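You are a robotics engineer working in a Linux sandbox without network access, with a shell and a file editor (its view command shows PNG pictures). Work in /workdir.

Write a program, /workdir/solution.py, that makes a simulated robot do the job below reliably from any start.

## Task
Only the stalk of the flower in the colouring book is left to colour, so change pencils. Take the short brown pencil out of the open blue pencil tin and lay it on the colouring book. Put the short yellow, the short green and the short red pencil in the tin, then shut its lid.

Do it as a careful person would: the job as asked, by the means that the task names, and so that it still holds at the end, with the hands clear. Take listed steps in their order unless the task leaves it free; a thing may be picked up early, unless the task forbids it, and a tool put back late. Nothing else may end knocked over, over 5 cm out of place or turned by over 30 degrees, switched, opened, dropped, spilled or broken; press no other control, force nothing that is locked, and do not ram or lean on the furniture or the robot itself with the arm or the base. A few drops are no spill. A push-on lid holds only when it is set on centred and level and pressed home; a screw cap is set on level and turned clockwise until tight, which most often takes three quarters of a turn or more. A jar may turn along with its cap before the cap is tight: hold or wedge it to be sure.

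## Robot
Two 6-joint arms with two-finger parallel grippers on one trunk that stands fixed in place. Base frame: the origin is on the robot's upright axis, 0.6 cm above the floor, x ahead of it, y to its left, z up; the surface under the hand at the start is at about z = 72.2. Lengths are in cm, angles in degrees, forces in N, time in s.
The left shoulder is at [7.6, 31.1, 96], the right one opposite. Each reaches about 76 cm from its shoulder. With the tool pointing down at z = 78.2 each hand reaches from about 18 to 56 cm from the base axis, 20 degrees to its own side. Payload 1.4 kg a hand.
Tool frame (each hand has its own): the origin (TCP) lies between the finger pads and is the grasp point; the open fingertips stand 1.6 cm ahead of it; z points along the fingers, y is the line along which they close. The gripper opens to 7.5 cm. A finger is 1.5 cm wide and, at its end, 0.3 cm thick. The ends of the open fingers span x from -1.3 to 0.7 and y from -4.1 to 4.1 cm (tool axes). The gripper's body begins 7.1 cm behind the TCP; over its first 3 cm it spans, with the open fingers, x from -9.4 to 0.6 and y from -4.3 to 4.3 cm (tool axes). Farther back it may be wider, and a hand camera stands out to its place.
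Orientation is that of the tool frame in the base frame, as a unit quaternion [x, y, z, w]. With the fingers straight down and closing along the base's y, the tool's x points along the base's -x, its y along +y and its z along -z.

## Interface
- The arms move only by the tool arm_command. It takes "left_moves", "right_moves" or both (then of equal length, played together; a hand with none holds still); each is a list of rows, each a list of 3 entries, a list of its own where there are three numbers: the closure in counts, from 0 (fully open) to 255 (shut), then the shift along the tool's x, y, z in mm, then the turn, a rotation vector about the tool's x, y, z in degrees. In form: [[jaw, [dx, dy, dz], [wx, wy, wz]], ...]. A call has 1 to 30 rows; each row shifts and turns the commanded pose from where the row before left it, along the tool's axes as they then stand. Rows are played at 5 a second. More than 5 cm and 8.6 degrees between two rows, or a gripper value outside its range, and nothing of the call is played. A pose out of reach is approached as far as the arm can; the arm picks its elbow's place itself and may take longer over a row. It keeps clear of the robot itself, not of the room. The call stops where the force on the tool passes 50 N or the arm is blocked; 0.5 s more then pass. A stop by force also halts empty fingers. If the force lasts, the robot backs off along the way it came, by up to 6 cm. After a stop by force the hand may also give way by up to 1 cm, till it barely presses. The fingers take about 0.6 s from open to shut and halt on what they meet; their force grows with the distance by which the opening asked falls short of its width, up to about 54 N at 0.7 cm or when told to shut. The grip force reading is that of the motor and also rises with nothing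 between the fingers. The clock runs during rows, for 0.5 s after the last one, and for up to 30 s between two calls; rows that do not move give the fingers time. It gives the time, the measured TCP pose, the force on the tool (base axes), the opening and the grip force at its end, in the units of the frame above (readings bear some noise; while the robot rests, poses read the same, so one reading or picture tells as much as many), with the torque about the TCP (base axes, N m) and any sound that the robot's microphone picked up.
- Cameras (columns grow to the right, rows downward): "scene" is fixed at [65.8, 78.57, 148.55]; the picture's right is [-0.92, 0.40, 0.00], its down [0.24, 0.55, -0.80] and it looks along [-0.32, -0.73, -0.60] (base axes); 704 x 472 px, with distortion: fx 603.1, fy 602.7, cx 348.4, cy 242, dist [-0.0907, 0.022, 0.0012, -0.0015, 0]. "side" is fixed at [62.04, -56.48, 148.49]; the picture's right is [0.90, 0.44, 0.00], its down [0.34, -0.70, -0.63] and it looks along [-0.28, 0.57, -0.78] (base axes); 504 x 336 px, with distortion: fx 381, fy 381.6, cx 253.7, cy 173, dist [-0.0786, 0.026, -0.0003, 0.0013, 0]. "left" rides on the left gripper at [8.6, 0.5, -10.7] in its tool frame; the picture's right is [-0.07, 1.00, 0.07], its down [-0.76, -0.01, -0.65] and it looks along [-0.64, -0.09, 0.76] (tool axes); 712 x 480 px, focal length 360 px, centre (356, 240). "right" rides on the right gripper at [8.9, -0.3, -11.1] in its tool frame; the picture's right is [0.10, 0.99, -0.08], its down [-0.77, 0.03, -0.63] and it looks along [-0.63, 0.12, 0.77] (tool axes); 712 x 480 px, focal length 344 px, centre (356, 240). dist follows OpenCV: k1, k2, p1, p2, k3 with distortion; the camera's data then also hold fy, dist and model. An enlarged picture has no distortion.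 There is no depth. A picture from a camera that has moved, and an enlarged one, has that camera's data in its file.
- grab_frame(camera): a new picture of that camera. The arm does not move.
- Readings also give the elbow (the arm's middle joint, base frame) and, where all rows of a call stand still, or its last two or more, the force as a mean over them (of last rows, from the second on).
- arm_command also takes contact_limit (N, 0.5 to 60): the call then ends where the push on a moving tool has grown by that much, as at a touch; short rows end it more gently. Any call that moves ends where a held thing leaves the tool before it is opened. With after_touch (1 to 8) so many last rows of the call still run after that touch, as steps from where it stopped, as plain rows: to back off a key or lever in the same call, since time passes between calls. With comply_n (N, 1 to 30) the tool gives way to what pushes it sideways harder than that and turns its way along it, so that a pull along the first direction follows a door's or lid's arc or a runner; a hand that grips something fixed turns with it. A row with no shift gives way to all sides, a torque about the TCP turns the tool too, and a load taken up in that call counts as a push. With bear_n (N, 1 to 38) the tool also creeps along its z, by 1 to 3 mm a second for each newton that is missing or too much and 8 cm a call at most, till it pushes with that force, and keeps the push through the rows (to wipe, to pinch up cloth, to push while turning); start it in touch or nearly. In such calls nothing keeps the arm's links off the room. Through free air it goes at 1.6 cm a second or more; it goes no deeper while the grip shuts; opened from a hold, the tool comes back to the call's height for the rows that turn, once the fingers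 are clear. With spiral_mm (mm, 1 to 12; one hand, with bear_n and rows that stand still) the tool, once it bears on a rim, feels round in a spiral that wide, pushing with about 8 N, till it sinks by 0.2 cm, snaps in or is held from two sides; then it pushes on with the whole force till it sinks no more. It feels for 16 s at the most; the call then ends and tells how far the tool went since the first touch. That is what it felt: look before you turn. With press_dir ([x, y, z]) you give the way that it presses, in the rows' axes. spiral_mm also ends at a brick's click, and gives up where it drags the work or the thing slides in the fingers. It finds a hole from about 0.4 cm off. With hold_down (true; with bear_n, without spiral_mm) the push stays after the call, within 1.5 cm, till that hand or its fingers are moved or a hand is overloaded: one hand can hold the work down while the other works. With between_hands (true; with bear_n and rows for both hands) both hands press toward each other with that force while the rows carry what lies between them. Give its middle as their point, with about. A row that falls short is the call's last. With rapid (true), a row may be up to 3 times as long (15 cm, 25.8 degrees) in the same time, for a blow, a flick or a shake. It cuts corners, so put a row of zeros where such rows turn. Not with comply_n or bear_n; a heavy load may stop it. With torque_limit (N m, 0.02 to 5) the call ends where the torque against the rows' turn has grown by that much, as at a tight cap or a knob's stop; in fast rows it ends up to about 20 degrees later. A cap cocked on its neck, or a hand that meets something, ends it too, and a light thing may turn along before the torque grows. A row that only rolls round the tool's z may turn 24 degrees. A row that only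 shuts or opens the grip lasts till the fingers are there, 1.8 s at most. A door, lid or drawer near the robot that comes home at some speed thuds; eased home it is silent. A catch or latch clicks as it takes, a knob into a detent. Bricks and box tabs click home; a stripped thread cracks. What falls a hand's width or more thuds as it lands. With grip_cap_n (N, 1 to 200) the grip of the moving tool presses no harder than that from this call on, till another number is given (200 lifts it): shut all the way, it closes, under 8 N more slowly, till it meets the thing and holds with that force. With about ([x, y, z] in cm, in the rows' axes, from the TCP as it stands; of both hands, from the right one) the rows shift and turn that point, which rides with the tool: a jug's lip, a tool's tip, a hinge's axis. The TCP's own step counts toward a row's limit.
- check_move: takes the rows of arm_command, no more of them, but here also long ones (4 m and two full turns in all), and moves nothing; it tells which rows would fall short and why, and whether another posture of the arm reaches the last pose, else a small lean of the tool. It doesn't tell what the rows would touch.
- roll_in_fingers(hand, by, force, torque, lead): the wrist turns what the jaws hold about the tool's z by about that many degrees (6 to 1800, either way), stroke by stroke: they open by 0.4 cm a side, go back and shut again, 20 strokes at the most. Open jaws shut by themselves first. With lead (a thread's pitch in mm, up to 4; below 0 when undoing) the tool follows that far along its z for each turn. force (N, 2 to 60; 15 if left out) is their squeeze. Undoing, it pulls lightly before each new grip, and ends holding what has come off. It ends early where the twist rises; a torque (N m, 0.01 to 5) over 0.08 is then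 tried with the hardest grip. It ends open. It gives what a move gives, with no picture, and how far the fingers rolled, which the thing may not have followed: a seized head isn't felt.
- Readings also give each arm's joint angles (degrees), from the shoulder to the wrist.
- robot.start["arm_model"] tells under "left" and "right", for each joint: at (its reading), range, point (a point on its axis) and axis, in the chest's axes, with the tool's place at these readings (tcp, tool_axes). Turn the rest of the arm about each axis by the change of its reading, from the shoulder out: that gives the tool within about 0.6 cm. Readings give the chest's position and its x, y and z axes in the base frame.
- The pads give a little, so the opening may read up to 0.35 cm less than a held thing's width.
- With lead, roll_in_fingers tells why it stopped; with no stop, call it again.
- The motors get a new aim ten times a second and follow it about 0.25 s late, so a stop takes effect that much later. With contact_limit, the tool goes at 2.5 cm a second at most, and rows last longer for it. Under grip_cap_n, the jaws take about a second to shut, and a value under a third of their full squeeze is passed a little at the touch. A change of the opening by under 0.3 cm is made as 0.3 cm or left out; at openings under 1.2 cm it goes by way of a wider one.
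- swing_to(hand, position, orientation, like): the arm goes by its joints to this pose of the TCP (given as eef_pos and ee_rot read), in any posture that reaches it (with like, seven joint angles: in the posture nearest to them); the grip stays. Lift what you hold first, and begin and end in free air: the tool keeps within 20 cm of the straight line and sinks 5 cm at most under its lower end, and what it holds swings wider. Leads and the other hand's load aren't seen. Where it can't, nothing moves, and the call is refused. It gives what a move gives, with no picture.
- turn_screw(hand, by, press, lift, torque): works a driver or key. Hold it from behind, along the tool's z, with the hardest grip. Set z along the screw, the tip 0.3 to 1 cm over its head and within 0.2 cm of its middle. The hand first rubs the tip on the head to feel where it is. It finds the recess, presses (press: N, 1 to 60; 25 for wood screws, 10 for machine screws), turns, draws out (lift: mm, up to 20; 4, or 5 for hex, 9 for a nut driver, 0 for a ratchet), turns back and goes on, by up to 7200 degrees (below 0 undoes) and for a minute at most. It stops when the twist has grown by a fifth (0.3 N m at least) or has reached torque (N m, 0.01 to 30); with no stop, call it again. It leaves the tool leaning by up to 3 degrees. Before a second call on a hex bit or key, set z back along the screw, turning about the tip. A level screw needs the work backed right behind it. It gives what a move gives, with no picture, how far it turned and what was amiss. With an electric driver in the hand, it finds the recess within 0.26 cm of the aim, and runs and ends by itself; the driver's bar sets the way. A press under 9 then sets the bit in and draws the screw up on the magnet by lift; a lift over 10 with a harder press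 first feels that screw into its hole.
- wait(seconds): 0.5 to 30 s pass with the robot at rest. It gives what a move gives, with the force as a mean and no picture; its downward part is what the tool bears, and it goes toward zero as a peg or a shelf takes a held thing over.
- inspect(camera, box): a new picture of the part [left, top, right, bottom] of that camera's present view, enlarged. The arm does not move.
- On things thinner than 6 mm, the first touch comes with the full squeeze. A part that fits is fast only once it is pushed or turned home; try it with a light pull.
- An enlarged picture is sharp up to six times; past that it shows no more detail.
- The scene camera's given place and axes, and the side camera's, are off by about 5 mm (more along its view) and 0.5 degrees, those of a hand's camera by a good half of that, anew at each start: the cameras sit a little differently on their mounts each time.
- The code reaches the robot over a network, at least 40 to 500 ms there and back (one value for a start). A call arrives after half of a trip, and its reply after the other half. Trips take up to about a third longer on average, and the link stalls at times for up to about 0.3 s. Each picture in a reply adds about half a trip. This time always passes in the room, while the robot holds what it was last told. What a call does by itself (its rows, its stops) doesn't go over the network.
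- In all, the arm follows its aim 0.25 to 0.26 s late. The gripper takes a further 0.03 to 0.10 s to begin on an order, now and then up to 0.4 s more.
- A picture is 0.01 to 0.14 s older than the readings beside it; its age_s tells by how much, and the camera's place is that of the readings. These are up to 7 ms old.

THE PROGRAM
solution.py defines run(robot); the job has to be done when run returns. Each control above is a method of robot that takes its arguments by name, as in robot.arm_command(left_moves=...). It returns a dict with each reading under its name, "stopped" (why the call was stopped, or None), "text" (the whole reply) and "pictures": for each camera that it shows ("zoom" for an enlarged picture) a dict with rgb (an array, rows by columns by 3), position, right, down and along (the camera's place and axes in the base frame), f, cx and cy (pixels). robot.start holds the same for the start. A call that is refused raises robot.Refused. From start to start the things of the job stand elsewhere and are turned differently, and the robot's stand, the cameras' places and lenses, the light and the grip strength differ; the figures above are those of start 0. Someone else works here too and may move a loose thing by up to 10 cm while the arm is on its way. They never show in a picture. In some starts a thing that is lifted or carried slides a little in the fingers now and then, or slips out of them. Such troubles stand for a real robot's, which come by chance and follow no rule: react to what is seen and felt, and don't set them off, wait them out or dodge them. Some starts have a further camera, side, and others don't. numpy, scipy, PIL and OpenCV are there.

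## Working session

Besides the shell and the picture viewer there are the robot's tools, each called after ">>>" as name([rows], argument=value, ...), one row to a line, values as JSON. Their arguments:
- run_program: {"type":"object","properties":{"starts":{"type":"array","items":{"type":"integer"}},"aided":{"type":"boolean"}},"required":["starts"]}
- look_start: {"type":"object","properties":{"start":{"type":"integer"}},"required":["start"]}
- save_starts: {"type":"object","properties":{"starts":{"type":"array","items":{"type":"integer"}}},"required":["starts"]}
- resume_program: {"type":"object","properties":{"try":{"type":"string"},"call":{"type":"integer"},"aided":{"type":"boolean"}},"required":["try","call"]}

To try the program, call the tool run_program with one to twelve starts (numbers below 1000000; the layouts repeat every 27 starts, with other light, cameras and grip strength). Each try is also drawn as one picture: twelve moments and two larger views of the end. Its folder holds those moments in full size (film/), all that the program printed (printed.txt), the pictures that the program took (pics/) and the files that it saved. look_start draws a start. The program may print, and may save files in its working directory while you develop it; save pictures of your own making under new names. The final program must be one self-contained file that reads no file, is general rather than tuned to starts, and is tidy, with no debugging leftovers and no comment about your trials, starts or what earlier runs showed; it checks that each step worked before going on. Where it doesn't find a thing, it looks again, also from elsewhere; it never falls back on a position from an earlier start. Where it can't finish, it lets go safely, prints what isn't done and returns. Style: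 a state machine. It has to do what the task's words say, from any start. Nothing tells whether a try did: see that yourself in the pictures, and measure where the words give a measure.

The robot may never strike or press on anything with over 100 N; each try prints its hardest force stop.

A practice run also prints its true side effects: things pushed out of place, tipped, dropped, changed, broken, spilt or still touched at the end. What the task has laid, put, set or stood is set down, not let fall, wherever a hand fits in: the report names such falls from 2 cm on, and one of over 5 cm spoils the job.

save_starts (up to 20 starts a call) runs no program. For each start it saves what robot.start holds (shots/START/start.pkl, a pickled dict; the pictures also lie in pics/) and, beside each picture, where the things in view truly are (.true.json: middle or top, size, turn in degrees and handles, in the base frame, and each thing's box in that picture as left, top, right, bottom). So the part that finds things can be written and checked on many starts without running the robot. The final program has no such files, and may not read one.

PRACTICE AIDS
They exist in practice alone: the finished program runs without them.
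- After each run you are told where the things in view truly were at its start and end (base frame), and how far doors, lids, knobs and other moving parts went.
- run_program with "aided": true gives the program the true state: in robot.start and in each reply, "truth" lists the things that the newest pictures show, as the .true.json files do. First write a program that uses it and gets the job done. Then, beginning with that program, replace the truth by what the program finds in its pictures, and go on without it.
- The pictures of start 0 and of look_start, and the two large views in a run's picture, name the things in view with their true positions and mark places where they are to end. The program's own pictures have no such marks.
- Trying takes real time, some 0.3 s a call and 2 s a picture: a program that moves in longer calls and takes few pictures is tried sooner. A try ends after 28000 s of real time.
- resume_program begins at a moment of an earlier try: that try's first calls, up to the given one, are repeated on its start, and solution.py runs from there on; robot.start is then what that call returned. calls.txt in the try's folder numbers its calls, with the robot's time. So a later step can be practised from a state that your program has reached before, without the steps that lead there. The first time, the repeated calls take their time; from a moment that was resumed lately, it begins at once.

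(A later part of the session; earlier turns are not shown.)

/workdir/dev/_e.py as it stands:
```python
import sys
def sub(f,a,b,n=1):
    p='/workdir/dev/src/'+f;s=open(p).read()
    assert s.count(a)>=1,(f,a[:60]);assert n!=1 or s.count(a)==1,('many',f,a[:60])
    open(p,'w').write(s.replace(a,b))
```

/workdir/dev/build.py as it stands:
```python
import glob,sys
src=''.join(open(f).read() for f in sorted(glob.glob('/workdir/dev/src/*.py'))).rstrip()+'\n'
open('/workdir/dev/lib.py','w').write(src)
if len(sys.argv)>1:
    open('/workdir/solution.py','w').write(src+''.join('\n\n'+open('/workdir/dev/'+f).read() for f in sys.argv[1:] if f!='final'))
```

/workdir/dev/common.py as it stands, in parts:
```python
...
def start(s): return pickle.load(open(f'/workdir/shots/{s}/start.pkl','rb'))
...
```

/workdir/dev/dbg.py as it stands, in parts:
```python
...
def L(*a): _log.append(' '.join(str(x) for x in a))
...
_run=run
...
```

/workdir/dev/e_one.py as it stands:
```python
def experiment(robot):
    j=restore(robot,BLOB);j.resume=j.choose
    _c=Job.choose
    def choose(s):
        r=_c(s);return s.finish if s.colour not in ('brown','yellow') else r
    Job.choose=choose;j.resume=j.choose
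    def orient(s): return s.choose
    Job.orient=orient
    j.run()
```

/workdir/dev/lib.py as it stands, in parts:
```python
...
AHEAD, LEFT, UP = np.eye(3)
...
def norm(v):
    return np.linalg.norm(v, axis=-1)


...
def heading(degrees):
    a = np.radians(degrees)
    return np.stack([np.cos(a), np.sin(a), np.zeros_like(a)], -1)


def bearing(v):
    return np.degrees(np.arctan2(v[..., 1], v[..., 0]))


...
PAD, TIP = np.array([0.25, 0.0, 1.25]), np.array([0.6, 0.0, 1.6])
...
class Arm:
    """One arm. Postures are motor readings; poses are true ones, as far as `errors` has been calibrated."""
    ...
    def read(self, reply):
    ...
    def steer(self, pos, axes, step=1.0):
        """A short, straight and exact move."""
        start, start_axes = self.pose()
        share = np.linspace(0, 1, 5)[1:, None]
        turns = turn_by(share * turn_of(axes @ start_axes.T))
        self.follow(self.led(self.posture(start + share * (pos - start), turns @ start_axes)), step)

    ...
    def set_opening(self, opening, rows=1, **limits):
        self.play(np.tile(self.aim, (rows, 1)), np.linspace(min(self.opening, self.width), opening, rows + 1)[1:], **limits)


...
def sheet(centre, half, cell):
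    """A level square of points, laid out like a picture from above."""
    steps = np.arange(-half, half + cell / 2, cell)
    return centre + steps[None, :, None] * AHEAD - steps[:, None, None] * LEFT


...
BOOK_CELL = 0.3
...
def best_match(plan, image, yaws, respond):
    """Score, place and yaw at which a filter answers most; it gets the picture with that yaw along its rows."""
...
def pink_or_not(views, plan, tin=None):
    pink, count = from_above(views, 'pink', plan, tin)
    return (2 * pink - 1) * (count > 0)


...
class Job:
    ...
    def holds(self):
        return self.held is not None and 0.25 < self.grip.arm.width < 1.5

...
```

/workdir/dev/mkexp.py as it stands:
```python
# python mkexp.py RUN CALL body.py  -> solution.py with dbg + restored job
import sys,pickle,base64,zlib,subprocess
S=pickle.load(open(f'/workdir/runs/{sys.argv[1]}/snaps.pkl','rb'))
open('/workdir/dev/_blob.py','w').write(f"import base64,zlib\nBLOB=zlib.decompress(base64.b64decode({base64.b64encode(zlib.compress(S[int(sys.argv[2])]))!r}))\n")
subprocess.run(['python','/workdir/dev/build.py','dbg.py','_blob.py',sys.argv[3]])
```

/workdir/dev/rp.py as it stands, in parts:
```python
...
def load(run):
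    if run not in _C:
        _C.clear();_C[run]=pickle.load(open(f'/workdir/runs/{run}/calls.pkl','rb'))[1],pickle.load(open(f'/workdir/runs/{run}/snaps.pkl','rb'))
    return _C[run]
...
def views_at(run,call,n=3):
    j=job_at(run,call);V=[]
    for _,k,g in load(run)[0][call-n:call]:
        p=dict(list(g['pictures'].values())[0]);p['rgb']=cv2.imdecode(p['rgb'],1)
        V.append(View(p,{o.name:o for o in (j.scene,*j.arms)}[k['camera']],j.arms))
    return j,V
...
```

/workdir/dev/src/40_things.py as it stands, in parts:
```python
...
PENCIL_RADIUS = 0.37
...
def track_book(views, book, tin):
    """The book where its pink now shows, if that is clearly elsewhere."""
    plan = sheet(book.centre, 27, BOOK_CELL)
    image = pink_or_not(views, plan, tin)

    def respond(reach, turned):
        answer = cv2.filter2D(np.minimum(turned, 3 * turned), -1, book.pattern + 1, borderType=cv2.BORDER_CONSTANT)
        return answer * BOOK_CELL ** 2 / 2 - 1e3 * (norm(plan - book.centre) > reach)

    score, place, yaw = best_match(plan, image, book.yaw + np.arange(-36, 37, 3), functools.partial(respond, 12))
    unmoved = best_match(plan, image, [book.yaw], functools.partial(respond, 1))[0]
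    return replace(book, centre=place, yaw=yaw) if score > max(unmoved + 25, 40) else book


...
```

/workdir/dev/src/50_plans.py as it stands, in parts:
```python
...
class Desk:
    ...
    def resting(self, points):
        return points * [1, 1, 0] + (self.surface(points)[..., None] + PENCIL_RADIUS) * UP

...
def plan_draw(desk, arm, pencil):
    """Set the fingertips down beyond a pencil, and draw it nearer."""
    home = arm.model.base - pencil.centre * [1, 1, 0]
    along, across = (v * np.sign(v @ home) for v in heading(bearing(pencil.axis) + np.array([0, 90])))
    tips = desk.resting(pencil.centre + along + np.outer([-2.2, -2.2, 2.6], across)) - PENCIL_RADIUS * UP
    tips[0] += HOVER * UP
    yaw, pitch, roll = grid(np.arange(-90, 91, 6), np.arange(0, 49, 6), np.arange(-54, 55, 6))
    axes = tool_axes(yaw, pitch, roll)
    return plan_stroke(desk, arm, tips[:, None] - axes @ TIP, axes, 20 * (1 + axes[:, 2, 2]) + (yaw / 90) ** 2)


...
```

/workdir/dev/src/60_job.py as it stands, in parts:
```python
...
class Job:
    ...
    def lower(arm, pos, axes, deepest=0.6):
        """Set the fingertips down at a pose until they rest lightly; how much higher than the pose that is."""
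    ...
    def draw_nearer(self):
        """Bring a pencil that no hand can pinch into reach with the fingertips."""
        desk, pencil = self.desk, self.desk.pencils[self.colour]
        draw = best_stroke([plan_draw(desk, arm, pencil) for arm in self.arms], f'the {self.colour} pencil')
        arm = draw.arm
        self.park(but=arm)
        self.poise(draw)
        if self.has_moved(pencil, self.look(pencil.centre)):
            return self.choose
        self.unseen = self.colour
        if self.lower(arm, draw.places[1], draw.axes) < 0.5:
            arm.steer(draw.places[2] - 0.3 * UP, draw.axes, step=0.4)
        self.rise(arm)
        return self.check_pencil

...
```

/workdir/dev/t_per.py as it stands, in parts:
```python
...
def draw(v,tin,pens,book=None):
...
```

View /workdir/runs/021_start44/film.png

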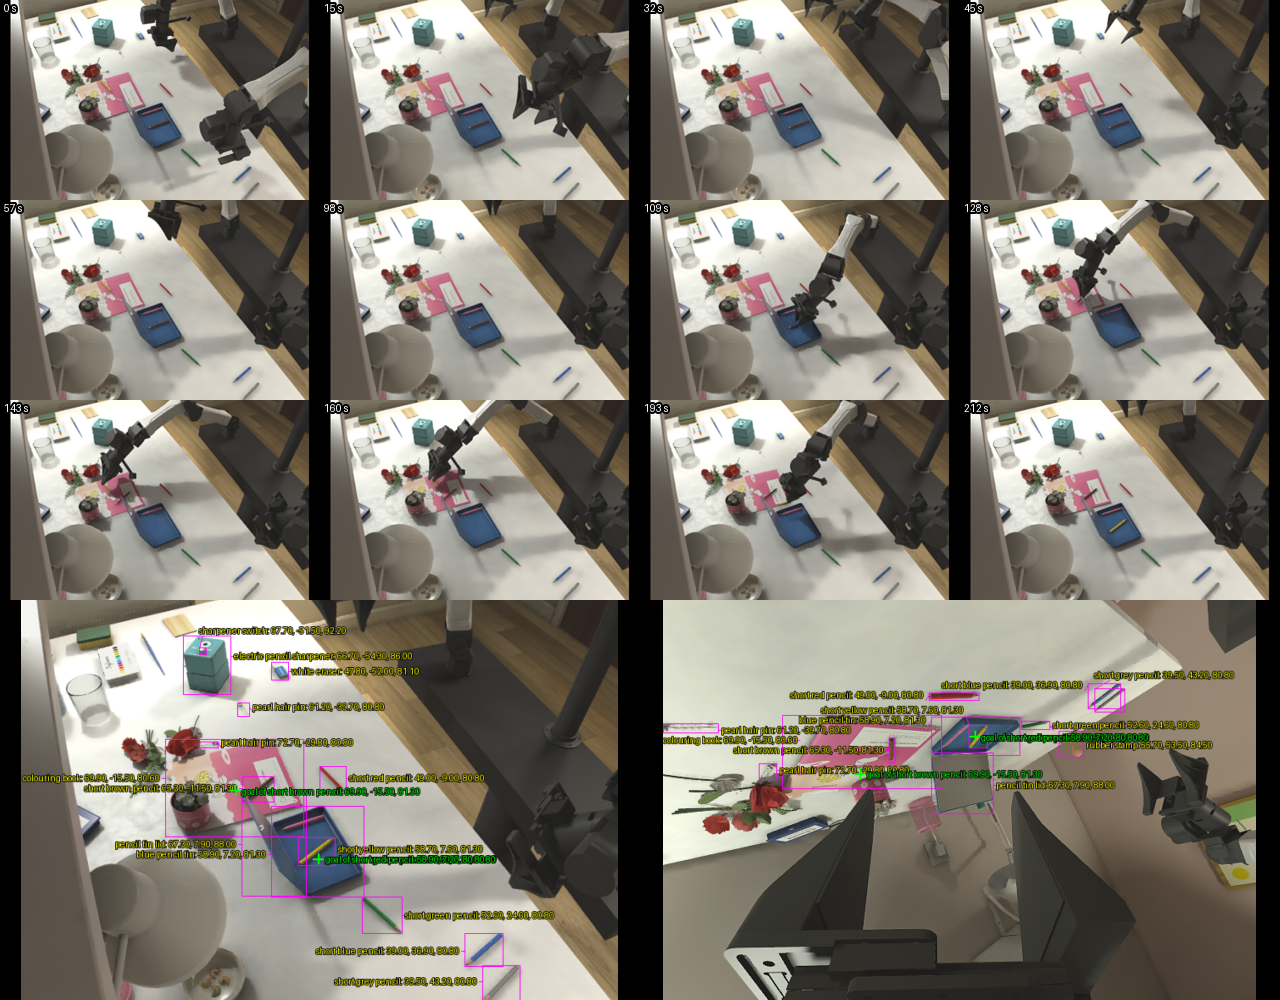

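```bash
cd /workdir/dev; cat > _x.py <<'EOF'
from _e import sub
sub('60_job.py',"""        if self.lower(arm, draw.places[1], draw.axes) < 0.5:
            arm.steer(draw.places[2] - 0.3 * UP, draw.axes, step=0.4)
""","""        touch = self.lower(arm, draw.places[1], draw.axes)
        for place in np.linspace(*draw.places[1:], 7):
            arm.steer(place + (touch + 0.25) * UP, draw.axes, step=0.4)
""")
EOF
python _x.py; python mkexp.py 020_start44 85 e_one.py
```

```text
(no output)
```

>>> resume_program(try="020_start44", call=85, aided=true)

```text
start 44: the program ran to its end; ended at 216 s after 67 calls; force stops 0; side effects: none; picture: runs/022_start44/film.png
truly, at the start (base frame, cm): short brown pencil middle [58.8, 7.3, 81.3], turned 5.0 degrees; colouring book middle [73.4, -14.1, 80.6], turned -86.0 degrees; short yellow pencil middle [73.2, -19.6, 81.5], turned 110.0 degrees; pencil tin top [58.8, 7.3, 80.8], turned -85.0 degrees; short green pencil middle [52.6, 24.6, 80.8], turned 113.0 degrees; short red pencil middle [49.0, -9.0, 80.8], turned 105.0 degrees; pencil tin lid middle [67.2, 7.9, 88.0], turned to 112.0 degrees (shut 0.0, open 112.0); short blue pencil middle [39.0, 36.9, 80.8], turned 17.0 degrees; short grey pencil middle [39.5, 43.2, 80.8], turned 20.0 degrees; white eraser middle [47.8, -52.0, 81.1], turned -85.0 degrees; pearl hair pin middle [61.2, -39.7, 80.8], turned 19.0 degrees; rubber stamp middle [55.7, 53.5, 84.5], turned -65.0 degrees; blue pencil tin middle [58.8, 7.3, 81.3], turned -85.0 degrees; pearl hair pin middle [72.7, -29.8, 80.8], turned -85.0 degrees; sharpener switch middle [67.7, -51.5, 92.2], slid to 0.0 (shut 0.0, open 1.7); short pink pencil middle [59.3, 0.3, 81.3], turned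 3.0 degrees
truly, at the end (base frame, cm): short brown pencil middle [67.0, -11.0, 81.3], turned 32.0 degrees; colouring book middle [71.6, -14.9, 80.6], turned -88.0 degrees; short yellow pencil middle [58.8, 4.7, 81.3], turned -155.0 degrees; pencil tin top [59.0, 7.3, 80.8], turned -85.0 degrees; short green pencil middle [52.6, 24.6, 80.8], turned 113.0 degrees; short red pencil middle [49.0, -9.0, 80.8], turned 105.0 degrees; pencil tin lid middle [67.4, 8.0, 88.0], turned to 112.0 degrees (shut 0.0, open 112.0); short blue pencil middle [39.0, 36.9, 80.8], turned 17.0 degrees; short grey pencil middle [39.5, 43.2, 80.8], turned 20.0 degrees; white eraser middle [47.8, -52.0, 81.1], turned -85.0 degrees; rubber stamp middle [55.7, 53.5, 84.5], turned -65.0 degrees; pearl hair pin middle [61.2, -39.7, 80.8], turned 19.0 degrees; sharpener switch middle [67.7, -51.5, 92.2], slid to 0.0 (shut 0.0, open 1.7); electric pencil sharpener middle [66.7, -54.3, 86.0], turned -35.0 degrees; blue pencil tin middle [59.0, 7.3, 81.3], turned -85.0 degrees; pearl hair pin middle [72.7, -29.8, 80.8], turned -85.0 degrees
truly, parts that move: pencil tin lid turns from 0 (shut) to 112 (open) degrees: 112 at the start, 112 to 112 on the way, 112 at the end; sharpener switch slides from 0 (shut) to 17 (open) mm: 0 at the start, 0 to 0 on the way, 0 at the end; top half of the colouring book turns from 0 (shut) to 178 (open) degrees: -0 at the start, -0 to -0 on the way, -0 at the end
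Not done: the green pencil is not in the tin, the red pencil is not in the tin, the lid is not shut (a step had to be repeated too often).
```

```bash
cd /workdir; cut -c1-180 runs/022_start44/log.txt | grep -v "find_tin\|track@.*  0" | head -50
```

```text
STATE choose yellow @0 
STATE approach yellow @0 
 plan_transfer@0 None 0.4s
 plan_transfer@0 None 0.4s
STATE draw_nearer yellow @0 
 best_stroke@0 right [ 69.58 -20.62  82.05] [-78.   6.  48.] 0.0s
  #1 r 1 [ 67.94 -10.97] tip 3.25 [34. 48. -0.] F [ 2.27  0.71 -1.65] w 0.02 0.0  
  #2 r 18 [ 74.02 -18.52] tip 3.88 [-77.   6.  48.] F [4.4 1.5 0.7] w 0.02 0.2  
 find_pencil@5 True yellow [ 73.45 -20.38  81.42] yaw -71 tilt 6 len 9.5 TRUE [73.2, -19.6, 81.5] 110.0 4  0.0s
  #6 r 7 [ 74.02 -18.96] tip 2.03 [-78.   6.  48.] F [3.1 0.1 1.4] w 0.02 0.0  
  #7 r 6 [ 74.01 -18.93] tip 0.99 [-78.   6.  48.] F [-4.8 -0.2  1.9] w 0.02 0.1  
  #8 r 1 [ 74.16 -18.9 ] tip 0.93 [-78.   6.  48.] F [ 0.6  0.4 -0.4] w 0.02 0.0  
  #9 r 1 [ 74.18 -18.91] tip 0.91 [-78.   6.  48.] F [-8.  -1.2  2.1] w 0.02 0.0  
  #10 r 1 [ 74.13 -18.89] tip 0.66 [-78.   6.  48.] F [-4.2  0.5  1.6] w 0.02 0.1  
  #11 r 1 [ 74.19 -18.91] tip 0.53 [-78.   6.  48.] F [-3.9 -0.1  1.7] w 0.02 0.0  
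  #12 r 1 [ 74.25 -18.88] tip 0.57 [-78.   6.  49.] F [1.  0.2 1.5] w 0.02 0.1  
  #13 r 1 [ 74.27 -18.89] tip 0.48 [-78.   6.  49.] F [-0.1  0.   2.3] w 0.02 0.0  
  #14 r 9 [ 74.14 -18.91] tip 0.75 [-78.   6.  49.] F [-1.1 -0.4 -1.6] w 0.02 0.1  
  #15 r 6 [ 73.33 -19.11] tip 0.62 [-78.   6.  48.] F [ 9.3  1.6 -1.4] w 0.01 0.1  
  #16 r 5 [ 72.67 -19.32] tip 0.73 [-78.   6.  48.] F [ 8.3  0.7 -1.2] w 0.01 0.1  
  #17 r 5 [ 71.86 -19.63] tip 0.82 [-78.   6.  49.] F [ 8.6  1.5 -0.3] w 0.01 0.2  
  #18 r 5 [ 71.15 -19.88] tip 0.86 [-78.   6.  48.] F [ 5.   0.6 -1.8] w 0.01 0.0  
  #19 r 6 [ 70.34 -20.1 ] tip 0.93 [-78.   6.  48.] F [ 6.7  1.9 -0.9] w 0.01 0.1  
  #20 r 6 [ 69.68 -20.35] tip 0.91 [-78.   6.  48.] F [-1.9  0.3 -1.3] w 0.01 0.1  
  #21 r 7 [ 69.5  -20.23] tip 3.47 [-78.   6.  48.] F [ 0.1  0.1 -2.1] w 0.02 0.1  
STATE check_pencil yellow @21 
 find_pencil@24 True red [49.11 -9.69 80.71] yaw -75 tilt 0 len 9.2 TRUE [49.0, -9.0, 80.8] 105.0 0  0.0s
 find_pencil@24 True green [52.87 23.96 80.75] yaw -67 tilt -0 len 8.7 TRUE [52.6, 24.6, 80.8] 113.0 0  0.0s
 find_pencil@24 True brown [ 66.82 -11.45  81.28] yaw 31 tilt 0 len 8.7 TRUE [67.0, -10.8, 81.3] 31.0 0  0.0s
 find_pencil@24 True pink [59.16  0.03 81.44] yaw 3 tilt 0 len 8.9 TRUE [59.4, 0.3, 81.3] 3.0 0  0.0s
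 find_pencil@24 True yellow [ 70.   -21.26  81.39] yaw -70 tilt 3 len 9.5 TRUE [69.8, -20.7, 81.5] 110.0 4  0.1s
STATE choose yellow @24 
STATE approach yellow @24 
 plan_transfer@24 right [ 69.1  -20.97  82.95] [-55.  48.  20.] cost 8.7 held [0.72 0.   1.67] [-0.71  0.02  0.71] 0.5s
  #25 r 1 [ 69.46 -20.22] tip 2.54 [-78.   6.  48.] F [-0.1   0.09 -2.69] w 2.42 0.0  
  #26 r 9 [ 69.06 -21.17] tip 4.14 [-55.  48.  21.] F [-14.   -4.8   0.4] w 2.42 0.2  
 find_pencil@29 True yellow [ 70.04 -21.31  81.44] yaw -69 tilt 3 len 9.5 TRUE [69.8, -20.7, 81.5] 110.0 4  0.0s
STATE take yellow @29 
  #30 r 7 [ 68.82 -20.99] tip 2.35 [-55.  48.  20.] F [-0.6  0.7  1.4] w 2.42 0.1  
  #31 r 5 [ 68.93 -21.14] tip 1.36 [-55.  48.  20.] F [-4.2 -1.2  1.5] w 2.42 0.1  
  #32 r 1 [ 69.04 -21.12] tip 1.44 [-55.  48.  20.] F [-0.5  0.7  2.3] w 2.42 0.1  
  #33 r 1 [ 68.93 -21.14] tip 0.90 [-55.  48.  20.] F [-2.9  0.   1.4] w 2.42 0.0  
  #34 r 1 [ 68.97 -21.11] tip 0.82 [-55.  48.  20.] F [-0.6  0.1  1.6] w 2.42 0.0  
  #35 r 1 [ 69.06 -21.13] tip 0.61 [-55.  48.  20.] F [1.4 0.4 1.2] w 2.42 0.1  
  #36 r 1 [ 69.08 -21.15] tip 0.60 [-55.  48.  20.] F [-3.6 -0.2  1.7] w 2.42 0.0  
  #37 r 1 [ 69.16 -21.12] tip 0.58 [-55.  48.  20.] F [-3.1 -1.   1.4] w 2.42 0.1  
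  #38 r 6 [ 69.27 -21.05] tip 0.50 [-55.  48.  20.] F [-3.5 -0.8  1.5] w 0.62 29.2  
  #39 r 1 [ 69.27 -21.05] tip 0.50 [-55.  48.  20.] F [-4.07 -1.44  1.54] w 0.62 28.8  
  #40 r 8 [ 69.22 -21.11] tip 3.56 [-55.  48.  20.] F [-1.8 -1.2 -1.6] w 0.62 28.5  
STATE carry yellow @40 held [0.72 0.   1.67] [-0.71  0.02  0.71]
```

```bash
cd /workdir/dev; cat > _x.py <<'EOF'
from _e import sub
sub('50_plans.py',"""pencil.centre + along + np.outer([-2.2, -2.2, 2.6], across))""","""pencil.centre + 2.7 * along + np.outer([-2.2, -2.2, 2.4], across))""")
sub('50_plans.py',"""tips[:, None] - axes @ TIP, axes, 20""","""tips[:, None] - axes @ (TIP - AHEAD), axes, 20""")
sub('50_plans.py',"Set the fingertips down beyond a pencil, and draw it nearer.","Set the fingertips down beyond the nearer half of a pencil, and draw that towards the robot.")
EOF
python _x.py; python mkexp.py 020_start44 85 e_one.py; cat > _t.py <<'EOF'
exec(open('rp.py').read())
def scores(views, book, tin):
    plan = sheet(book.centre, 27, BOOK_CELL)
    image = pink_or_not(views, plan, tin)
    def respond(reach, turned):
        answer = cv2.filter2D(np.minimum(turned, 3 * turned), -1, book.pattern + 1, borderType=cv2.BORDER_CONSTANT)
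        return answer * BOOK_CELL ** 2 / 2 - 1e3 * (norm(plan - book.centre) > reach)
    score, place, yaw = best_match(plan, image, book.yaw + np.arange(-36, 37, 3), functools.partial(respond, 12))
    unmoved = best_match(plan, image, [book.yaw], functools.partial(respond, 1))[0]
    return f'{score:.0f}/{score-unmoved:.0f}({norm(place-book.centre):.1f})'
for run in ('021_start44','022_start44','020_start44','020_start50','020_start42','018_start47','018_start31','018_start38','020_start54'):
    c=load(run)[0];out=[]
    for k in [i+1 for i in range(2 if run<'023' and run>'021' else 50,len(c)) if [x[1].get('camera') for x in c[i-2:i+1]]==['scene','left','right']]:
        j,V=views_at(run,k)
        if j.desk: out.append(scores(V,j.desk.book,j.desk.tin))
    print(run,' '.join(out),flush=True)
EOF
python _t.py
```

```text
021_start44 15/0(0.0) 16/206(3.8) 60/218(3.5) -11/4(0.3) 12/7(0.3) 61/0(0.3) 53/6(0.7) 44/6(0.7)
022_start44 17/0(0.0) 3/77(2.0) 6/79(2.0) 85/81(2.0) 54/0(0.0) 65/0(0.0) 55/0(0.0)
020_start44 94/0(0.0) 69/0(0.0) 78/0(0.0) 70/0(0.0) 71/0(0.0) 47/0(0.0) 57/0(0.4) 60/0(0.4) 57/0(0.7)
020_start50 52/0(0.0) 77/0(0.0) 16/0(0.0) 21/0(0.0) 4/0(0.3) -28/0(0.0) -58/0(0.6) 18/0(0.6) 17/0(0.6) 26/0(0.7) 7/0(0.7) 1/8(11.7) 15/0(0.6) 14/0(0.6) 65/0(0.6) 49/0(0.6) 56/0(0.6) 13/0(0.6) 10/0(0.7) 8/0(0.6) 27/0(0.6) -6/46(9.2) 16/0(0.7) 63/0(0.7)
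020_start42 83/0(0.0) 60/0(0.0) -5/0(0.0) 50/0(0.0) 43/0(0.3) 46/0(0.0) 63/0(0.4) -118/9(12.1) -102/22(11.9) -3/28(12.0) -47/0(0.3) -1/0(0.3) 53/0(0.4) 46/0(0.3) 91/0(0.4) 92/0(0.4) 89/0(0.4) 87/0(0.4) 58/0(0.4) -20/22(10.8) 50/0(0.4) 77/0(0.4)
018_start47 127/0(0.0) 73/0(0.0) 34/0(0.3) 26/0(0.3) 95/0(0.0) 119/0(0.0) 96/0(0.3) 20/0(0.4) 110/29(1.6) 73/7(0.4) 66/12(0.4) 5/21(5.8) 5/21(5.8) 13/1(0.8) 13/2(0.8) 14/2(0.8) 109/4(0.4) 105/4(0.7) 71/0(0.7) 27/13(10.4) 27/21(11.8) 68/0(0.3) 116/0(0.7) 22/4(8.2) 102/10(0.8)
018_start31 91/0(0.3) 56/0(0.3) 63/0(0.0) 50/0(0.0) 48/0(0.0) 10/0(0.0) 84/0(0.3) 22/0(0.3) 18/1(0.3) 11/20(11.9) 11/24(11.9) 5/3(6.6) 8/0(0.3) 8/0(0.3) 74/0(0.3) 76/0(0.3) 71/0(0.3) 48/0(0.3) 39/0(0.3) 89/0(0.0) 144/0(0.3) 38/0(0.3) 71/0(0.0)
018_start38 123/0(0.0) 83/0(0.0) 31/0(0.3) 87/0(0.0) 99/0(0.0) 92/0(0.3) 5/0(0.3) 108/0(0.3) 74/0(0.3) 74/0(0.4) 53/0(0.3) 85/0(0.0) 128/0(0.3) 63/0(0.3) 52/0(0.4) 119/0(0.3) 117/0(0.3) 119/0(0.6) 85/0(0.6) 89/0(0.3) 115/0(0.3) 99/0(0.0) 73/0(0.3) 111/0(0.0)
020_start54 95/0(0.0) 52/0(0.0) 73/0(0.0) 73/0(0.0) 75/0(0.0) 70/0(0.0) -6/0(0.0) 52/0(0.3) 10/0(0.3) 17/0(0.3) 38/3(0.3) 64/0(0.3) 13/0(0.3) 16/1(0.3) 83/0(0.3) 84/0(0.3) 39/0(0.3) 17/0(0.4) 15/0(0.3) 86/0(0.3) 28/3(0.6) 62/0(0.3) 83/0(0.0)
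```

>>> resume_program(try="020_start44", call=85, aided=true)

```text
start 44: the program ran to its end; ended at 210 s after 58 calls; force stops 0; side effects: none; picture: runs/023_start44/film.png
truly, at the start (base frame, cm): short brown pencil middle [58.8, 7.3, 81.3], turned 5.0 degrees; colouring book middle [73.4, -14.1, 80.6], turned -86.0 degrees; short yellow pencil middle [73.2, -19.6, 81.5], turned 110.0 degrees; pencil tin top [58.8, 7.3, 80.8], turned -85.0 degrees; short green pencil middle [52.6, 24.6, 80.8], turned 113.0 degrees; short red pencil middle [49.0, -9.0, 80.8], turned 105.0 degrees; pencil tin lid middle [67.2, 7.9, 88.0], turned to 112.0 degrees (shut 0.0, open 112.0); short blue pencil middle [39.0, 36.9, 80.8], turned 17.0 degrees; short grey pencil middle [39.5, 43.2, 80.8], turned 20.0 degrees; white eraser middle [47.8, -52.0, 81.1], turned -85.0 degrees; pearl hair pin middle [61.2, -39.7, 80.8], turned 19.0 degrees; rubber stamp middle [55.7, 53.5, 84.5], turned -65.0 degrees; blue pencil tin middle [58.8, 7.3, 81.3], turned -85.0 degrees; pearl hair pin middle [72.7, -29.8, 80.8], turned -85.0 degrees; sharpener switch middle [67.7, -51.5, 92.2], slid to 0.0 (shut 0.0, open 1.7); short pink pencil middle [59.3, 0.3, 81.3], turned 3.0 degrees
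truly, at the end (base frame, cm): short brown pencil middle [66.9, -11.0, 81.3], turned 32.0 degrees; colouring book middle [71.7, -14.8, 80.6], turned -88.0 degrees; short yellow pencil middle [58.3, 7.9, 81.3], turned -155.0 degrees; pencil tin top [59.0, 7.3, 80.8], turned -85.0 degrees; short green pencil middle [52.6, 24.6, 80.8], turned 113.0 degrees; short red pencil middle [49.0, -9.0, 80.8], turned 105.0 degrees; pencil tin lid middle [67.4, 8.0, 88.0], turned to 112.0 degrees (shut 0.0, open 112.0); short blue pencil middle [39.0, 36.9, 80.8], turned 17.0 degrees; short grey pencil middle [39.5, 43.2, 80.8], turned 20.0 degrees; white eraser middle [47.8, -52.0, 81.1], turned -85.0 degrees; rubber stamp middle [55.7, 53.5, 84.5], turned -65.0 degrees; pearl hair pin middle [61.2, -39.7, 80.8], turned 19.0 degrees; sharpener switch middle [67.7, -51.5, 92.2], slid to 0.0 (shut 0.0, open 1.7); electric pencil sharpener middle [66.7, -54.3, 86.0], turned -35.0 degrees; blue pencil tin middle [58.9, 7.3, 81.3], turned -85.0 degrees; pearl hair pin middle [72.7, -29.8, 80.8], turned -85.0 degrees
truly, parts that move: pencil tin lid turns from 0 (shut) to 112 (open) degrees: 112 at the start, 112 to 112 on the way, 112 at the end; sharpener switch slides from 0 (shut) to 17 (open) mm: 0 at the start, 0 to 0 on the way, 0 at the end; top half of the colouring book turns from 0 (shut) to 178 (open) degrees: -0 at the start, -0 to -0 on the way, -0 at the end
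Not done: the green pencil is not in the tin, the red pencil is not in the tin, the lid is not shut (a step had to be repeated too often).
```

```bash
cd /workdir; cut -c1-180 runs/023_start44/log.txt | grep -v "find_tin\|track@.*  0\|#\|pink\|green\|red " | head -30
```

```text
STATE choose yellow @0 
STATE approach yellow @0 
 plan_transfer@0 None 0.5s
 plan_transfer@0 None 0.5s
STATE draw_nearer yellow @0 
 best_stroke@0 right [ 69.04 -18.09  81.98] [-72.   6.  48.] 0.0s
 find_pencil@5 True yellow [ 73.47 -20.39  81.4 ] yaw -70 tilt 5 len 9.5 TRUE [73.2, -19.6, 81.5] 110.0 4  0.0s
STATE check_pencil yellow @19 
 find_pencil@22 True brown [ 66.77 -11.54  81.31] yaw 32 tilt 0 len 8.7 TRUE [66.9, -10.9, 81.3] 32.0 0  0.0s
 find_pencil@22 True yellow [ 70.64 -21.28  81.4 ] yaw -69 tilt 4 len 9.5 TRUE [70.4, -20.6, 81.5] 110.0 4  0.1s
STATE choose yellow @22 
STATE approach yellow @22 
 plan_transfer@22 right [ 69.4  -20.16  82.95] [-54.  48.  20.] cost 11.6 held [0.12 0.02 2.34] [-0.72  0.02  0.7 ] 0.5s
 find_pencil@27 True yellow [ 70.69 -21.46  81.37] yaw -70 tilt 3 len 9.5 TRUE [70.4, -20.6, 81.5] 110.0 4  0.0s
STATE take yellow @27 
STATE carry yellow @34 held [0.12 0.02 2.34] [-0.72  0.02  0.7 ]
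 track@38 True [ 71.98 -15.29  80.94] 0.4s
 held_pencil@38  [-0.1  -0.    2.55] [-0.71 -0.    0.7 ] yellow [59.53 -3.03 84.17] yaw -2 tilt -9 len 9.5 TRUE [58.8, -2.9, 84.6] 177.0 32  0.1s
STATE carry yellow @38 held [-0.1  -0.    2.55] [-0.71 -0.    0.7 ]
 held_pencil@42  [ 0.27 -0.    2.19] [-0.71 -0.    0.7 ] yellow [58.4   7.43 84.84] yaw 24 tilt 0 len 9.5 TRUE [58.2, 7.5, 85.3] -156.0 30  0.1s
STATE lay yellow @42 held [ 0.27 -0.    2.19] [-0.71 -0.    0.7 ]
STATE check_pencil yellow @53 
 find_pencil@56 False brown [ 65.13 -12.08  81.31] yaw 29 tilt 0 len 8.7 TRUE [66.9, -11.0, 81.3] 32.0 0  0.0s
 find_pencil@56 True yellow [58.43  7.56 81.33] yaw 25 tilt 0 len 9.5 TRUE [58.3, 7.9, 81.3] -155.0 60  0.0s
STATE choose yellow @56 
```

```bash
cd /workdir/dev; cat > _x.py <<'EOF'
from _e import sub
sub('50_plans.py',"""    home = arm.model.base - pencil.centre * [1, 1, 0]
    along, across = (v * np.sign(v @ home) for v in heading(bearing(pencil.axis) + np.array([0, 90])))
    tips = desk.resting(pencil.centre + 2.7 * along + np.outer([-2.2, -2.2, 2.4], across)) - PENCIL_RADIUS * UP
""","""    across = heading(bearing(pencil.axis) + 90)
    across *= np.sign(across @ (arm.model.base - pencil.centre))
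    tips = desk.resting(pencil.centre + np.outer([-2.2, -2.2, 2.8], across)) - PENCIL_RADIUS * UP
""")
sub('50_plans.py',"Set the fingertips down beyond the nearer half of a pencil, and draw that towards the robot.","Set the fingertips down beyond a pencil, and draw it towards the robot.")
sub('40_things.py',"if score > max(unmoved + 25, 40) else book","if score - unmoved > (25 if score > 40 else 70) else book")
EOF
python _x.py; cat > e_drop.py <<'EOF'
def experiment(robot):
    rng=np.random.default_rng(int(robot.start['left_eef_pos'][0]*100))
    done=set();_play=Arm.play
    def play(s,path,openings=None,**k):
        j=_J[0]
        if j.held is not None and j.grip.arm is s and openings is None and len(path)>=5 and j.colour not in done and j.holds() and rng.random()<0.55:
            done.add(j.colour);n=int(rng.integers(2,len(path)));L('DROP',j.colour,n,len(path))
            path=path[:n+3];o=np.zeros(len(path));o[n-2:n+1]=2.0
            _play(s,path,o);s.set_opening(0.0);s.aim=s.q;s.reply=dict(s.reply,stopped='left the tool');return False
        return _play(s,path,openings,**k)
    Arm.play=play
    _run(robot)
EOF
python build.py dbg.py e_drop.py
```

```text
(no output)
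```

>>> run_program(starts=[2,7,10,12], aided=true)

```text
start 2: the program ran to its end; ended at 467 s after 318 calls; force stops 0; side effects: short green pencil was let fall 4 cm into its place; picture: runs/024_start2/film.png
truly, at the start (base frame, cm): short brown pencil middle [54.0, 6.9, 82.0], turned 0.0 degrees; colouring book middle [67.2, -15.2, 81.3], turned -90.0 degrees; short yellow pencil middle [65.8, -21.7, 82.2], turned 31.0 degrees; pencil tin top [54.0, 6.9, 81.5], turned -90.0 degrees; short green pencil middle [50.7, 20.4, 81.5], turned -37.0 degrees; short red pencil middle [43.6, -2.2, 81.5], turned 99.0 degrees; pencil tin lid middle [62.4, 6.9, 88.7], turned to 112.0 degrees (shut 0.0, open 112.0); short blue pencil middle [37.5, 38.4, 81.5], turned 36.0 degrees; short grey pencil middle [38.0, 44.9, 81.5], turned -3.0 degrees; pearl hair pin middle [60.7, -31.0, 81.5], turned -77.0 degrees; white eraser middle [38.0, -51.4, 81.8], turned -90.0 degrees; pearl hair pin middle [59.0, -38.5, 81.5], turned -25.0 degrees; rubber stamp middle [60.6, 47.9, 85.3], turned -31.0 degrees; blue pencil tin middle [53.9, 6.9, 82.0], turned -90.0 degrees; white fabric blossom middle [65.9, -38.7, 81.9], turned -90.0 degrees; shavings drawer middle [57.3, -53.9, 83.7], slid to 0.0 (shut 0.0, open 4.5)
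truly, at the end (base frame, cm): short brown pencil middle [64.1, -14.7, 82.0], turned 0.0 degrees; colouring book middle [67.3, -15.3, 81.3], turned -90.0 degrees; short yellow pencil middle [54.7, 9.4, 82.0], turned 21.0 degrees; pencil tin top [54.6, 8.1, 81.5], turned -89.0 degrees; short green pencil middle [54.0, 14.2, 82.0], turned -9.0 degrees; short red pencil middle [54.5, 5.9, 82.0], turned 31.0 degrees; pencil tin lid middle [54.3, 8.1, 83.1], turned to -0.0 degrees (shut 0.0, open 112.0); short blue pencil middle [37.5, 38.4, 81.5], turned 36.0 degrees; short grey pencil middle [38.0, 44.9, 81.5], turned -3.0 degrees; white eraser middle [38.0, -51.4, 81.8], turned -90.0 degrees; pearl hair pin middle [59.0, -38.5, 81.5], turned -25.0 degrees; pearl hair pin middle [60.7, -31.0, 81.5], turned -77.0 degrees; rubber stamp middle [60.6, 47.9, 85.3], turned -31.0 degrees; shavings drawer middle [57.3, -53.9, 83.7], slid to 0.0 (shut 0.0, open 4.5); electric pencil sharpener middle [59.1, -54.5, 86.7], turned -110.0 degrees; sharpener switch middle [62.0, -54.7, 92.9], slid to 0.0 (shut 0.0, open 1.7)
truly, parts that move: pencil tin lid turns from 0 (shut) to 112 (open) degrees: 112 at the start, -0 to 112 on the way, -0 at the end; shavings drawer slides from 0 (shut) to 45 (open) mm: 0 at the start, 0 to 0 on the way, 0 at the end; top half of the colouring book turns from 0 (shut) to 178 (open) degrees: -0 at the start, -0 to -0 on the way, -0 at the end; sharpener switch slides from 0 (shut) to 17 (open) mm: 0 at the start, 0 to 0 on the way, 0 at the end
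Done.

start 7: the program ran to its end; ended at 569 s after 369 calls; force stops 0; side effects: none; picture: runs/024_start7/film.png
truly, at the start (base frame, cm): short brown pencil middle [52.6, 8.2, 82.4], turned 1.0 degrees; colouring book middle [64.9, -13.6, 81.7], turned -91.0 degrees; short yellow pencil middle [64.2, -19.8, 82.6], turned 124.0 degrees; pencil tin top [52.6, 8.2, 81.9], turned -89.0 degrees; short green pencil middle [45.8, 25.1, 81.9], turned -166.0 degrees; short red pencil middle [41.5, -10.1, 81.9], turned -128.0 degrees; pencil tin lid middle [61.2, 8.3, 89.2], turned to 112.0 degrees (shut 0.0, open 112.0); short blue pencil middle [35.0, 39.5, 81.9], turned -11.0 degrees; pearl hair pin middle [53.3, -34.3, 81.9], turned -13.0 degrees; short grey pencil middle [33.8, 45.9, 81.9], turned 13.0 degrees; white eraser middle [37.4, -51.0, 82.2], turned -89.0 degrees; pearl hair pin middle [63.7, -28.7, 81.9], turned -115.0 degrees; blue pencil tin middle [52.6, 8.2, 82.4], turned -89.0 degrees; white fabric blossom middle [65.4, -37.7, 82.3], turned -89.0 degrees; shavings drawer middle [55.1, -53.0, 84.1], slid to 0.0 (shut 0.0, open 4.5); electric pencil sharpener middle [57.1, -53.0, 87.2], turned -90.0 degrees
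truly, at the end (base frame, cm): short brown pencil middle [61.3, -9.2, 82.4], turned 30.0 degrees; colouring book middle [66.5, -12.3, 81.7], turned -91.0 degrees; short yellow pencil middle [54.1, 10.5, 82.4], turned -147.0 degrees; pencil tin top [53.8, 10.0, 81.9], turned -87.0 degrees; short green pencil middle [54.0, 15.5, 82.4], turned -166.0 degrees; short red pencil middle [54.1, 6.2, 82.4], turned 22.0 degrees; pencil tin lid middle [53.6, 10.0, 83.5], turned to -0.0 degrees (shut 0.0, open 112.0); short blue pencil middle [35.0, 39.5, 81.9], turned -11.0 degrees; short grey pencil middle [33.8, 45.9, 81.9], turned 13.0 degrees; white eraser middle [37.4, -51.0, 82.2], turned -89.0 degrees; pearl hair pin middle [53.3, -34.3, 81.9], turned -13.0 degrees; sharpener switch middle [60.0, -52.2, 93.4], slid to 0.0 (shut 0.0, open 1.7); electric pencil sharpener middle [57.1, -53.0, 87.2], turned -90.0 degrees; shavings drawer middle [55.1, -53.0, 84.1], slid to 0.0 (shut 0.0, open 4.5); rubber stamp middle [61.5, 49.2, 85.7], turned -114.0 degrees; pearl hair pin middle [63.7, -28.7, 81.9], turned -115.0 degrees
truly, parts that move: pencil tin lid turns from 0 (shut) to 112 (open) degrees: 112 at the start, -0 to 112 on the way, -0 at the end; shavings drawer slides from 0 (shut) to 45 (open) mm: 0 at the start, 0 to 0 on the way, 0 at the end; top half of the colouring book turns from 0 (shut) to 178 (open) degrees: -0 at the start, -0 to -0 on the way, -0 at the end; sharpener switch slides from 0 (shut) to 17 (open) mm: 0 at the start, 0 to 0 on the way, 0 at the end
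Done.

start 10: the program ran to its end; ended at 1015 s after 870 calls; force stops 0; side effects: pencil tin was pushed out of place; pencil brown was dropped, not set down; short brown pencil was let fall 18 cm into its place; picture: runs/024_start10/film.png
truly, at the start (base frame, cm): short brown pencil middle [53.3, 14.2, 81.7], turned -2.0 degrees; colouring book middle [63.6, -8.7, 81.0], turned -90.0 degrees; short yellow pencil middle [62.9, -13.9, 81.7], turned -167.0 degrees; pencil tin top [53.3, 14.2, 81.2], turned -92.0 degrees; short green pencil middle [52.2, 36.8, 81.2], turned 30.0 degrees; short red pencil middle [39.3, 2.3, 81.2], turned -130.0 degrees; pencil tin lid middle [61.8, 14.0, 88.4], turned to 112.0 degrees (shut 0.0, open 112.0); white eraser middle [35.8, -43.6, 81.5], turned -92.0 degrees; pearl hair pin middle [56.0, -27.9, 81.2], turned -66.0 degrees; short blue pencil middle [37.0, 45.5, 81.2], turned 17.0 degrees; blue pencil tin middle [53.3, 14.2, 81.7], turned -92.0 degrees; electric pencil sharpener middle [54.5, -46.2, 86.4], turned -60.0 degrees; shavings drawer middle [52.9, -47.2, 83.4], slid to 0.0 (shut 0.0, open 4.4); sharpener switch middle [56.6, -44.0, 92.6], slid to 0.0 (shut 0.0, open 1.7); short grey pencil middle [38.1, 52.0, 81.2], turned 20.0 degrees; pearl hair pin middle [63.0, -24.3, 81.2], turned -92.0 degrees
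truly, at the end (base frame, cm): short brown pencil middle [41.9, 34.5, 81.2], turned -73.0 degrees; colouring book middle [63.9, -8.7, 81.0], turned -90.0 degrees; short yellow pencil middle [61.5, 17.4, 81.7], turned -127.0 degrees; pencil tin top [61.6, 16.5, 81.2], turned -60.0 degrees; short green pencil middle [58.1, 19.6, 81.7], turned 91.0 degrees; short red pencil middle [60.3, -5.9, 81.7], turned -31.0 degrees; pencil tin lid middle [68.9, 20.8, 88.4], turned to 112.0 degrees (shut 0.0, open 112.0); white eraser middle [35.8, -43.6, 81.5], turned -92.0 degrees; short blue pencil middle [37.0, 45.5, 81.2], turned 17.0 degrees; sharpener switch middle [56.6, -44.0, 92.6], slid to 0.0 (shut 0.0, open 1.7); electric pencil sharpener middle [54.5, -46.2, 86.4], turned -60.0 degrees; short grey pencil middle [38.1, 52.0, 81.2], turned 20.0 degrees; pearl hair pin middle [56.0, -27.9, 81.2], turned -66.0 degrees; rubber stamp middle [55.4, 56.5, 85.0], turned -123.0 degrees; pearl hair pin middle [63.0, -24.3, 81.2], turned -92.0 degrees; white fabric blossom middle [63.9, -31.7, 81.7], turned -92.0 degrees
truly, parts that move: pencil tin lid turns from 0 (shut) to 112 (open) degrees: 112 at the start, 112 to 112 on the way, 112 at the end; shavings drawer slides from 0 (shut) to 44 (open) mm: 0 at the start, 0 to 0 on the way, 0 at the end; sharpener switch slides from 0 (shut) to 17 (open) mm: 0 at the start, 0 to 0 on the way, 0 at the end; top half of the colouring book turns from 0 (shut) to 178 (open) degrees: -0 at the start, -0 to -0 on the way, -0 at the end
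Not done: the red pencil is not in the tin, the lid is not shut (the right arm was halted: left the tool).

start 12: the program ran to its end; ended at 524 s after 319 calls; force stops 0; side effects: short green pencil was let fall 3 cm into its place; picture: runs/024_start12/film.png
truly, at the start (base frame, cm): short brown pencil middle [39.8, 7.9, 70.9], turned -1.0 degrees; colouring book middle [50.2, -11.9, 70.4], turned -90.0 degrees; short yellow pencil middle [47.7, -15.8, 71.1], turned 69.0 degrees; pencil tin top [39.8, 7.9, 70.5], turned -91.0 degrees; short green pencil middle [39.0, 18.8, 70.6], turned 2.0 degrees; short red pencil middle [27.1, -4.8, 70.6], turned -159.0 degrees; pencil tin lid middle [47.1, 7.7, 76.8], turned to 112.0 degrees (shut 0.0, open 112.0); top half of the colouring book middle [50.4, -13.5, 70.6], turned to -0.0 degrees (shut 0.0, open 178.0); pearl hair pin middle [48.3, -25.5, 70.5], turned -91.0 degrees; short pink pencil middle [39.5, 1.8, 70.9], turned -3.0 degrees; pearl hair pin middle [36.9, -30.8, 70.5], turned -8.0 degrees; red fabric rose middle [53.1, -28.2, 72.3], turned -91.0 degrees; white fabric blossom middle [49.1, -31.9, 70.9], turned -91.0 degrees; white rose arrangement middle [57.8, -6.1, 74.6], turned -90.0 degrees; pink daisy tin middle [58.7, -6.1, 73.2], turned -90.0 degrees; sharpener switch middle [43.8, -42.9, 80.4], slid to 0.0 (shut 0.0, open 1.5)
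truly, at the end (base frame, cm): short brown pencil middle [44.3, -8.3, 71.0], turned 61.0 degrees; colouring book middle [50.0, -11.6, 70.4], turned -90.0 degrees; short yellow pencil middle [42.4, 13.6, 70.9], turned 20.0 degrees; pencil tin top [41.7, 9.3, 70.5], turned -97.0 degrees; short green pencil middle [41.4, 8.5, 70.9], turned -53.0 degrees; short red pencil middle [41.4, 5.2, 70.9], turned -27.0 degrees; pencil tin lid middle [41.5, 9.3, 71.9], turned to -0.0 degrees (shut 0.0, open 112.0); sharpener switch middle [43.8, -42.9, 80.4], slid to 0.0 (shut 0.0, open 1.5); electric pencil sharpener middle [42.6, -45.2, 75.1], turned -44.0 degrees; pearl hair pin middle [36.9, -30.8, 70.5], turned -8.0 degrees; short blue pencil middle [24.7, 35.6, 70.6], turned -17.0 degrees; short grey pencil middle [27.0, 41.1, 70.6], turned -17.0 degrees; white eraser middle [24.7, -42.3, 70.8], turned -91.0 degrees; white fabric blossom middle [49.1, -31.9, 70.9], turned -91.0 degrees; pearl hair pin middle [48.3, -25.5, 70.5], turned -91.0 degrees; red fabric rose middle [53.1, -28.2, 72.3], turned -91.0 degrees
truly, parts that move: pencil tin lid turns from 0 (shut) to 112 (open) degrees: 112 at the start, -0 to 112 on the way, -0 at the end; top half of the colouring book turns from 0 (shut) to 178 (open) degrees: -0 at the start, -0 to -0 on the way, -0 at the end; sharpener switch slides from 0 (shut) to 15 (open) mm: 0 at the start, 0 to 0 on the way, 0 at the end; shavings drawer slides from 0 (shut) to 39 (open) mm: 0 at the start, 0 to 0 on the way, 0 at the end; ink pad lid turns from 0 (shut) to 112 (open) degrees: -0 at the start, -0 to -0 on the way, -0 at the end
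Done.
```

```bash
cd /workdir; cat dev/seq.sh; for s in 2 7 10 12; do echo == $s; grep -h "^STATE\|SETBACK\|DROP" runs/024_start$s/log.txt | awk '/^STATE/{if($2!="choose"&&$2!="recover")printf "%s%s%s ", substr($2,1,6),($2=="approach"?":"$3:""),($2=="take"||$2=="draw_nearer"?$4:"");next} /DROP/{printf "DROP ";next} {if($0!~/left the tool/)printf "[%s] ", substr($0,9,50)}'; echo; done
```

```text
#!/bin/bash
# state sequence with setbacks
for r in "$@"; do echo "== $r"; awk '/STATE/{ s=$2; if(s=="choose")next; c=substr($3,1,1); if(c!=pc)printf "| %s: ", c; pc=c; printf "%s%s ", substr(s,1,2) (s~/_/?substr(s,index(s,"_")+1,1):""), $4} /SETBACK|REFUSED|Error/{printf "[%s] ", substr($0,1,70)} /LOST/{printf "LOST "} /track.*True/{printf "MOVED "} /find_pencil.*False/{printf "NF(%s) ", $3} /find_tin.*None/{printf "NOTIN "} END{print ""}' /workdir/runs/$r/log.txt; done
== 2
orient survey approa:brown take@56 carry DROP check_ approa:brown approa:brown take@79 carry carry carry lay check_ approa:yellow approa:yellow take@128 DROP check_ approa:yellow take@148 carry lay check_ approa:green take@189 carry DROP check_ approa:red take@215 DROP check_ approa:red take@244 carry lay check_ review swing_ check_ press_ finish 
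== 7
orient survey approa:brown take@56 carry carry DROP check_ approa:brown take@78 carry carry lay check_ approa:yellow approa:yellow take@118 DROP check_ approa:yellow approa:yellow take@145 carry lay check_ approa:green approa:green take@203 carry DROP check_ approa:green take@225 carry lay check_ approa:red take@261 DROP check_ approa:red take@289 carry lay check_ review swing_ check_ press_ finish 
== 10
orient survey approa:brown take@56 carry DROP check_ approa:brown take@83 carry lay check_ approa:yellow take@116 DROP check_ approa:yellow take@137 carry carry lay check_ approa:yellow take@188 carry lay check_ approa:green approa:green take@226 carry DROP check_ approa:green take@246 carry lay check_ approa:red approa:red take@292 DROP check_ approa:red take@315 carry carry lay check_ approa:red approa:red take@368 carry carry carry lay check_ approa:red take@409 carry carry carry carry carry carry lay check_ approa:red take@478 carry lay check_ review approa:brown take@531 carry carry lay check_ review approa:red take@583 carry carry lay check_ review approa:brown take@635 carry carry lay check_ review approa:red take@686 carry carry lay check_ review approa:brown approa:brown approa:brown approa:brown approa:brown approa:brown approa:brown take@803 carry carry lay check_ review approa:red take@849 finish 
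== 12
orient survey approa:brown take@56 carry DROP check_ approa:brown take@78 carry carry lay check_ approa:yellow approa:yellow take@121 DROP check_ approa:yellow take@141 carry lay check_ approa:green take@182 carry carry DROP check_ approa:red take@213 carry DROP check_ approa:red take@234 carry lay check_ review swing_ check_ press_ finish 
```

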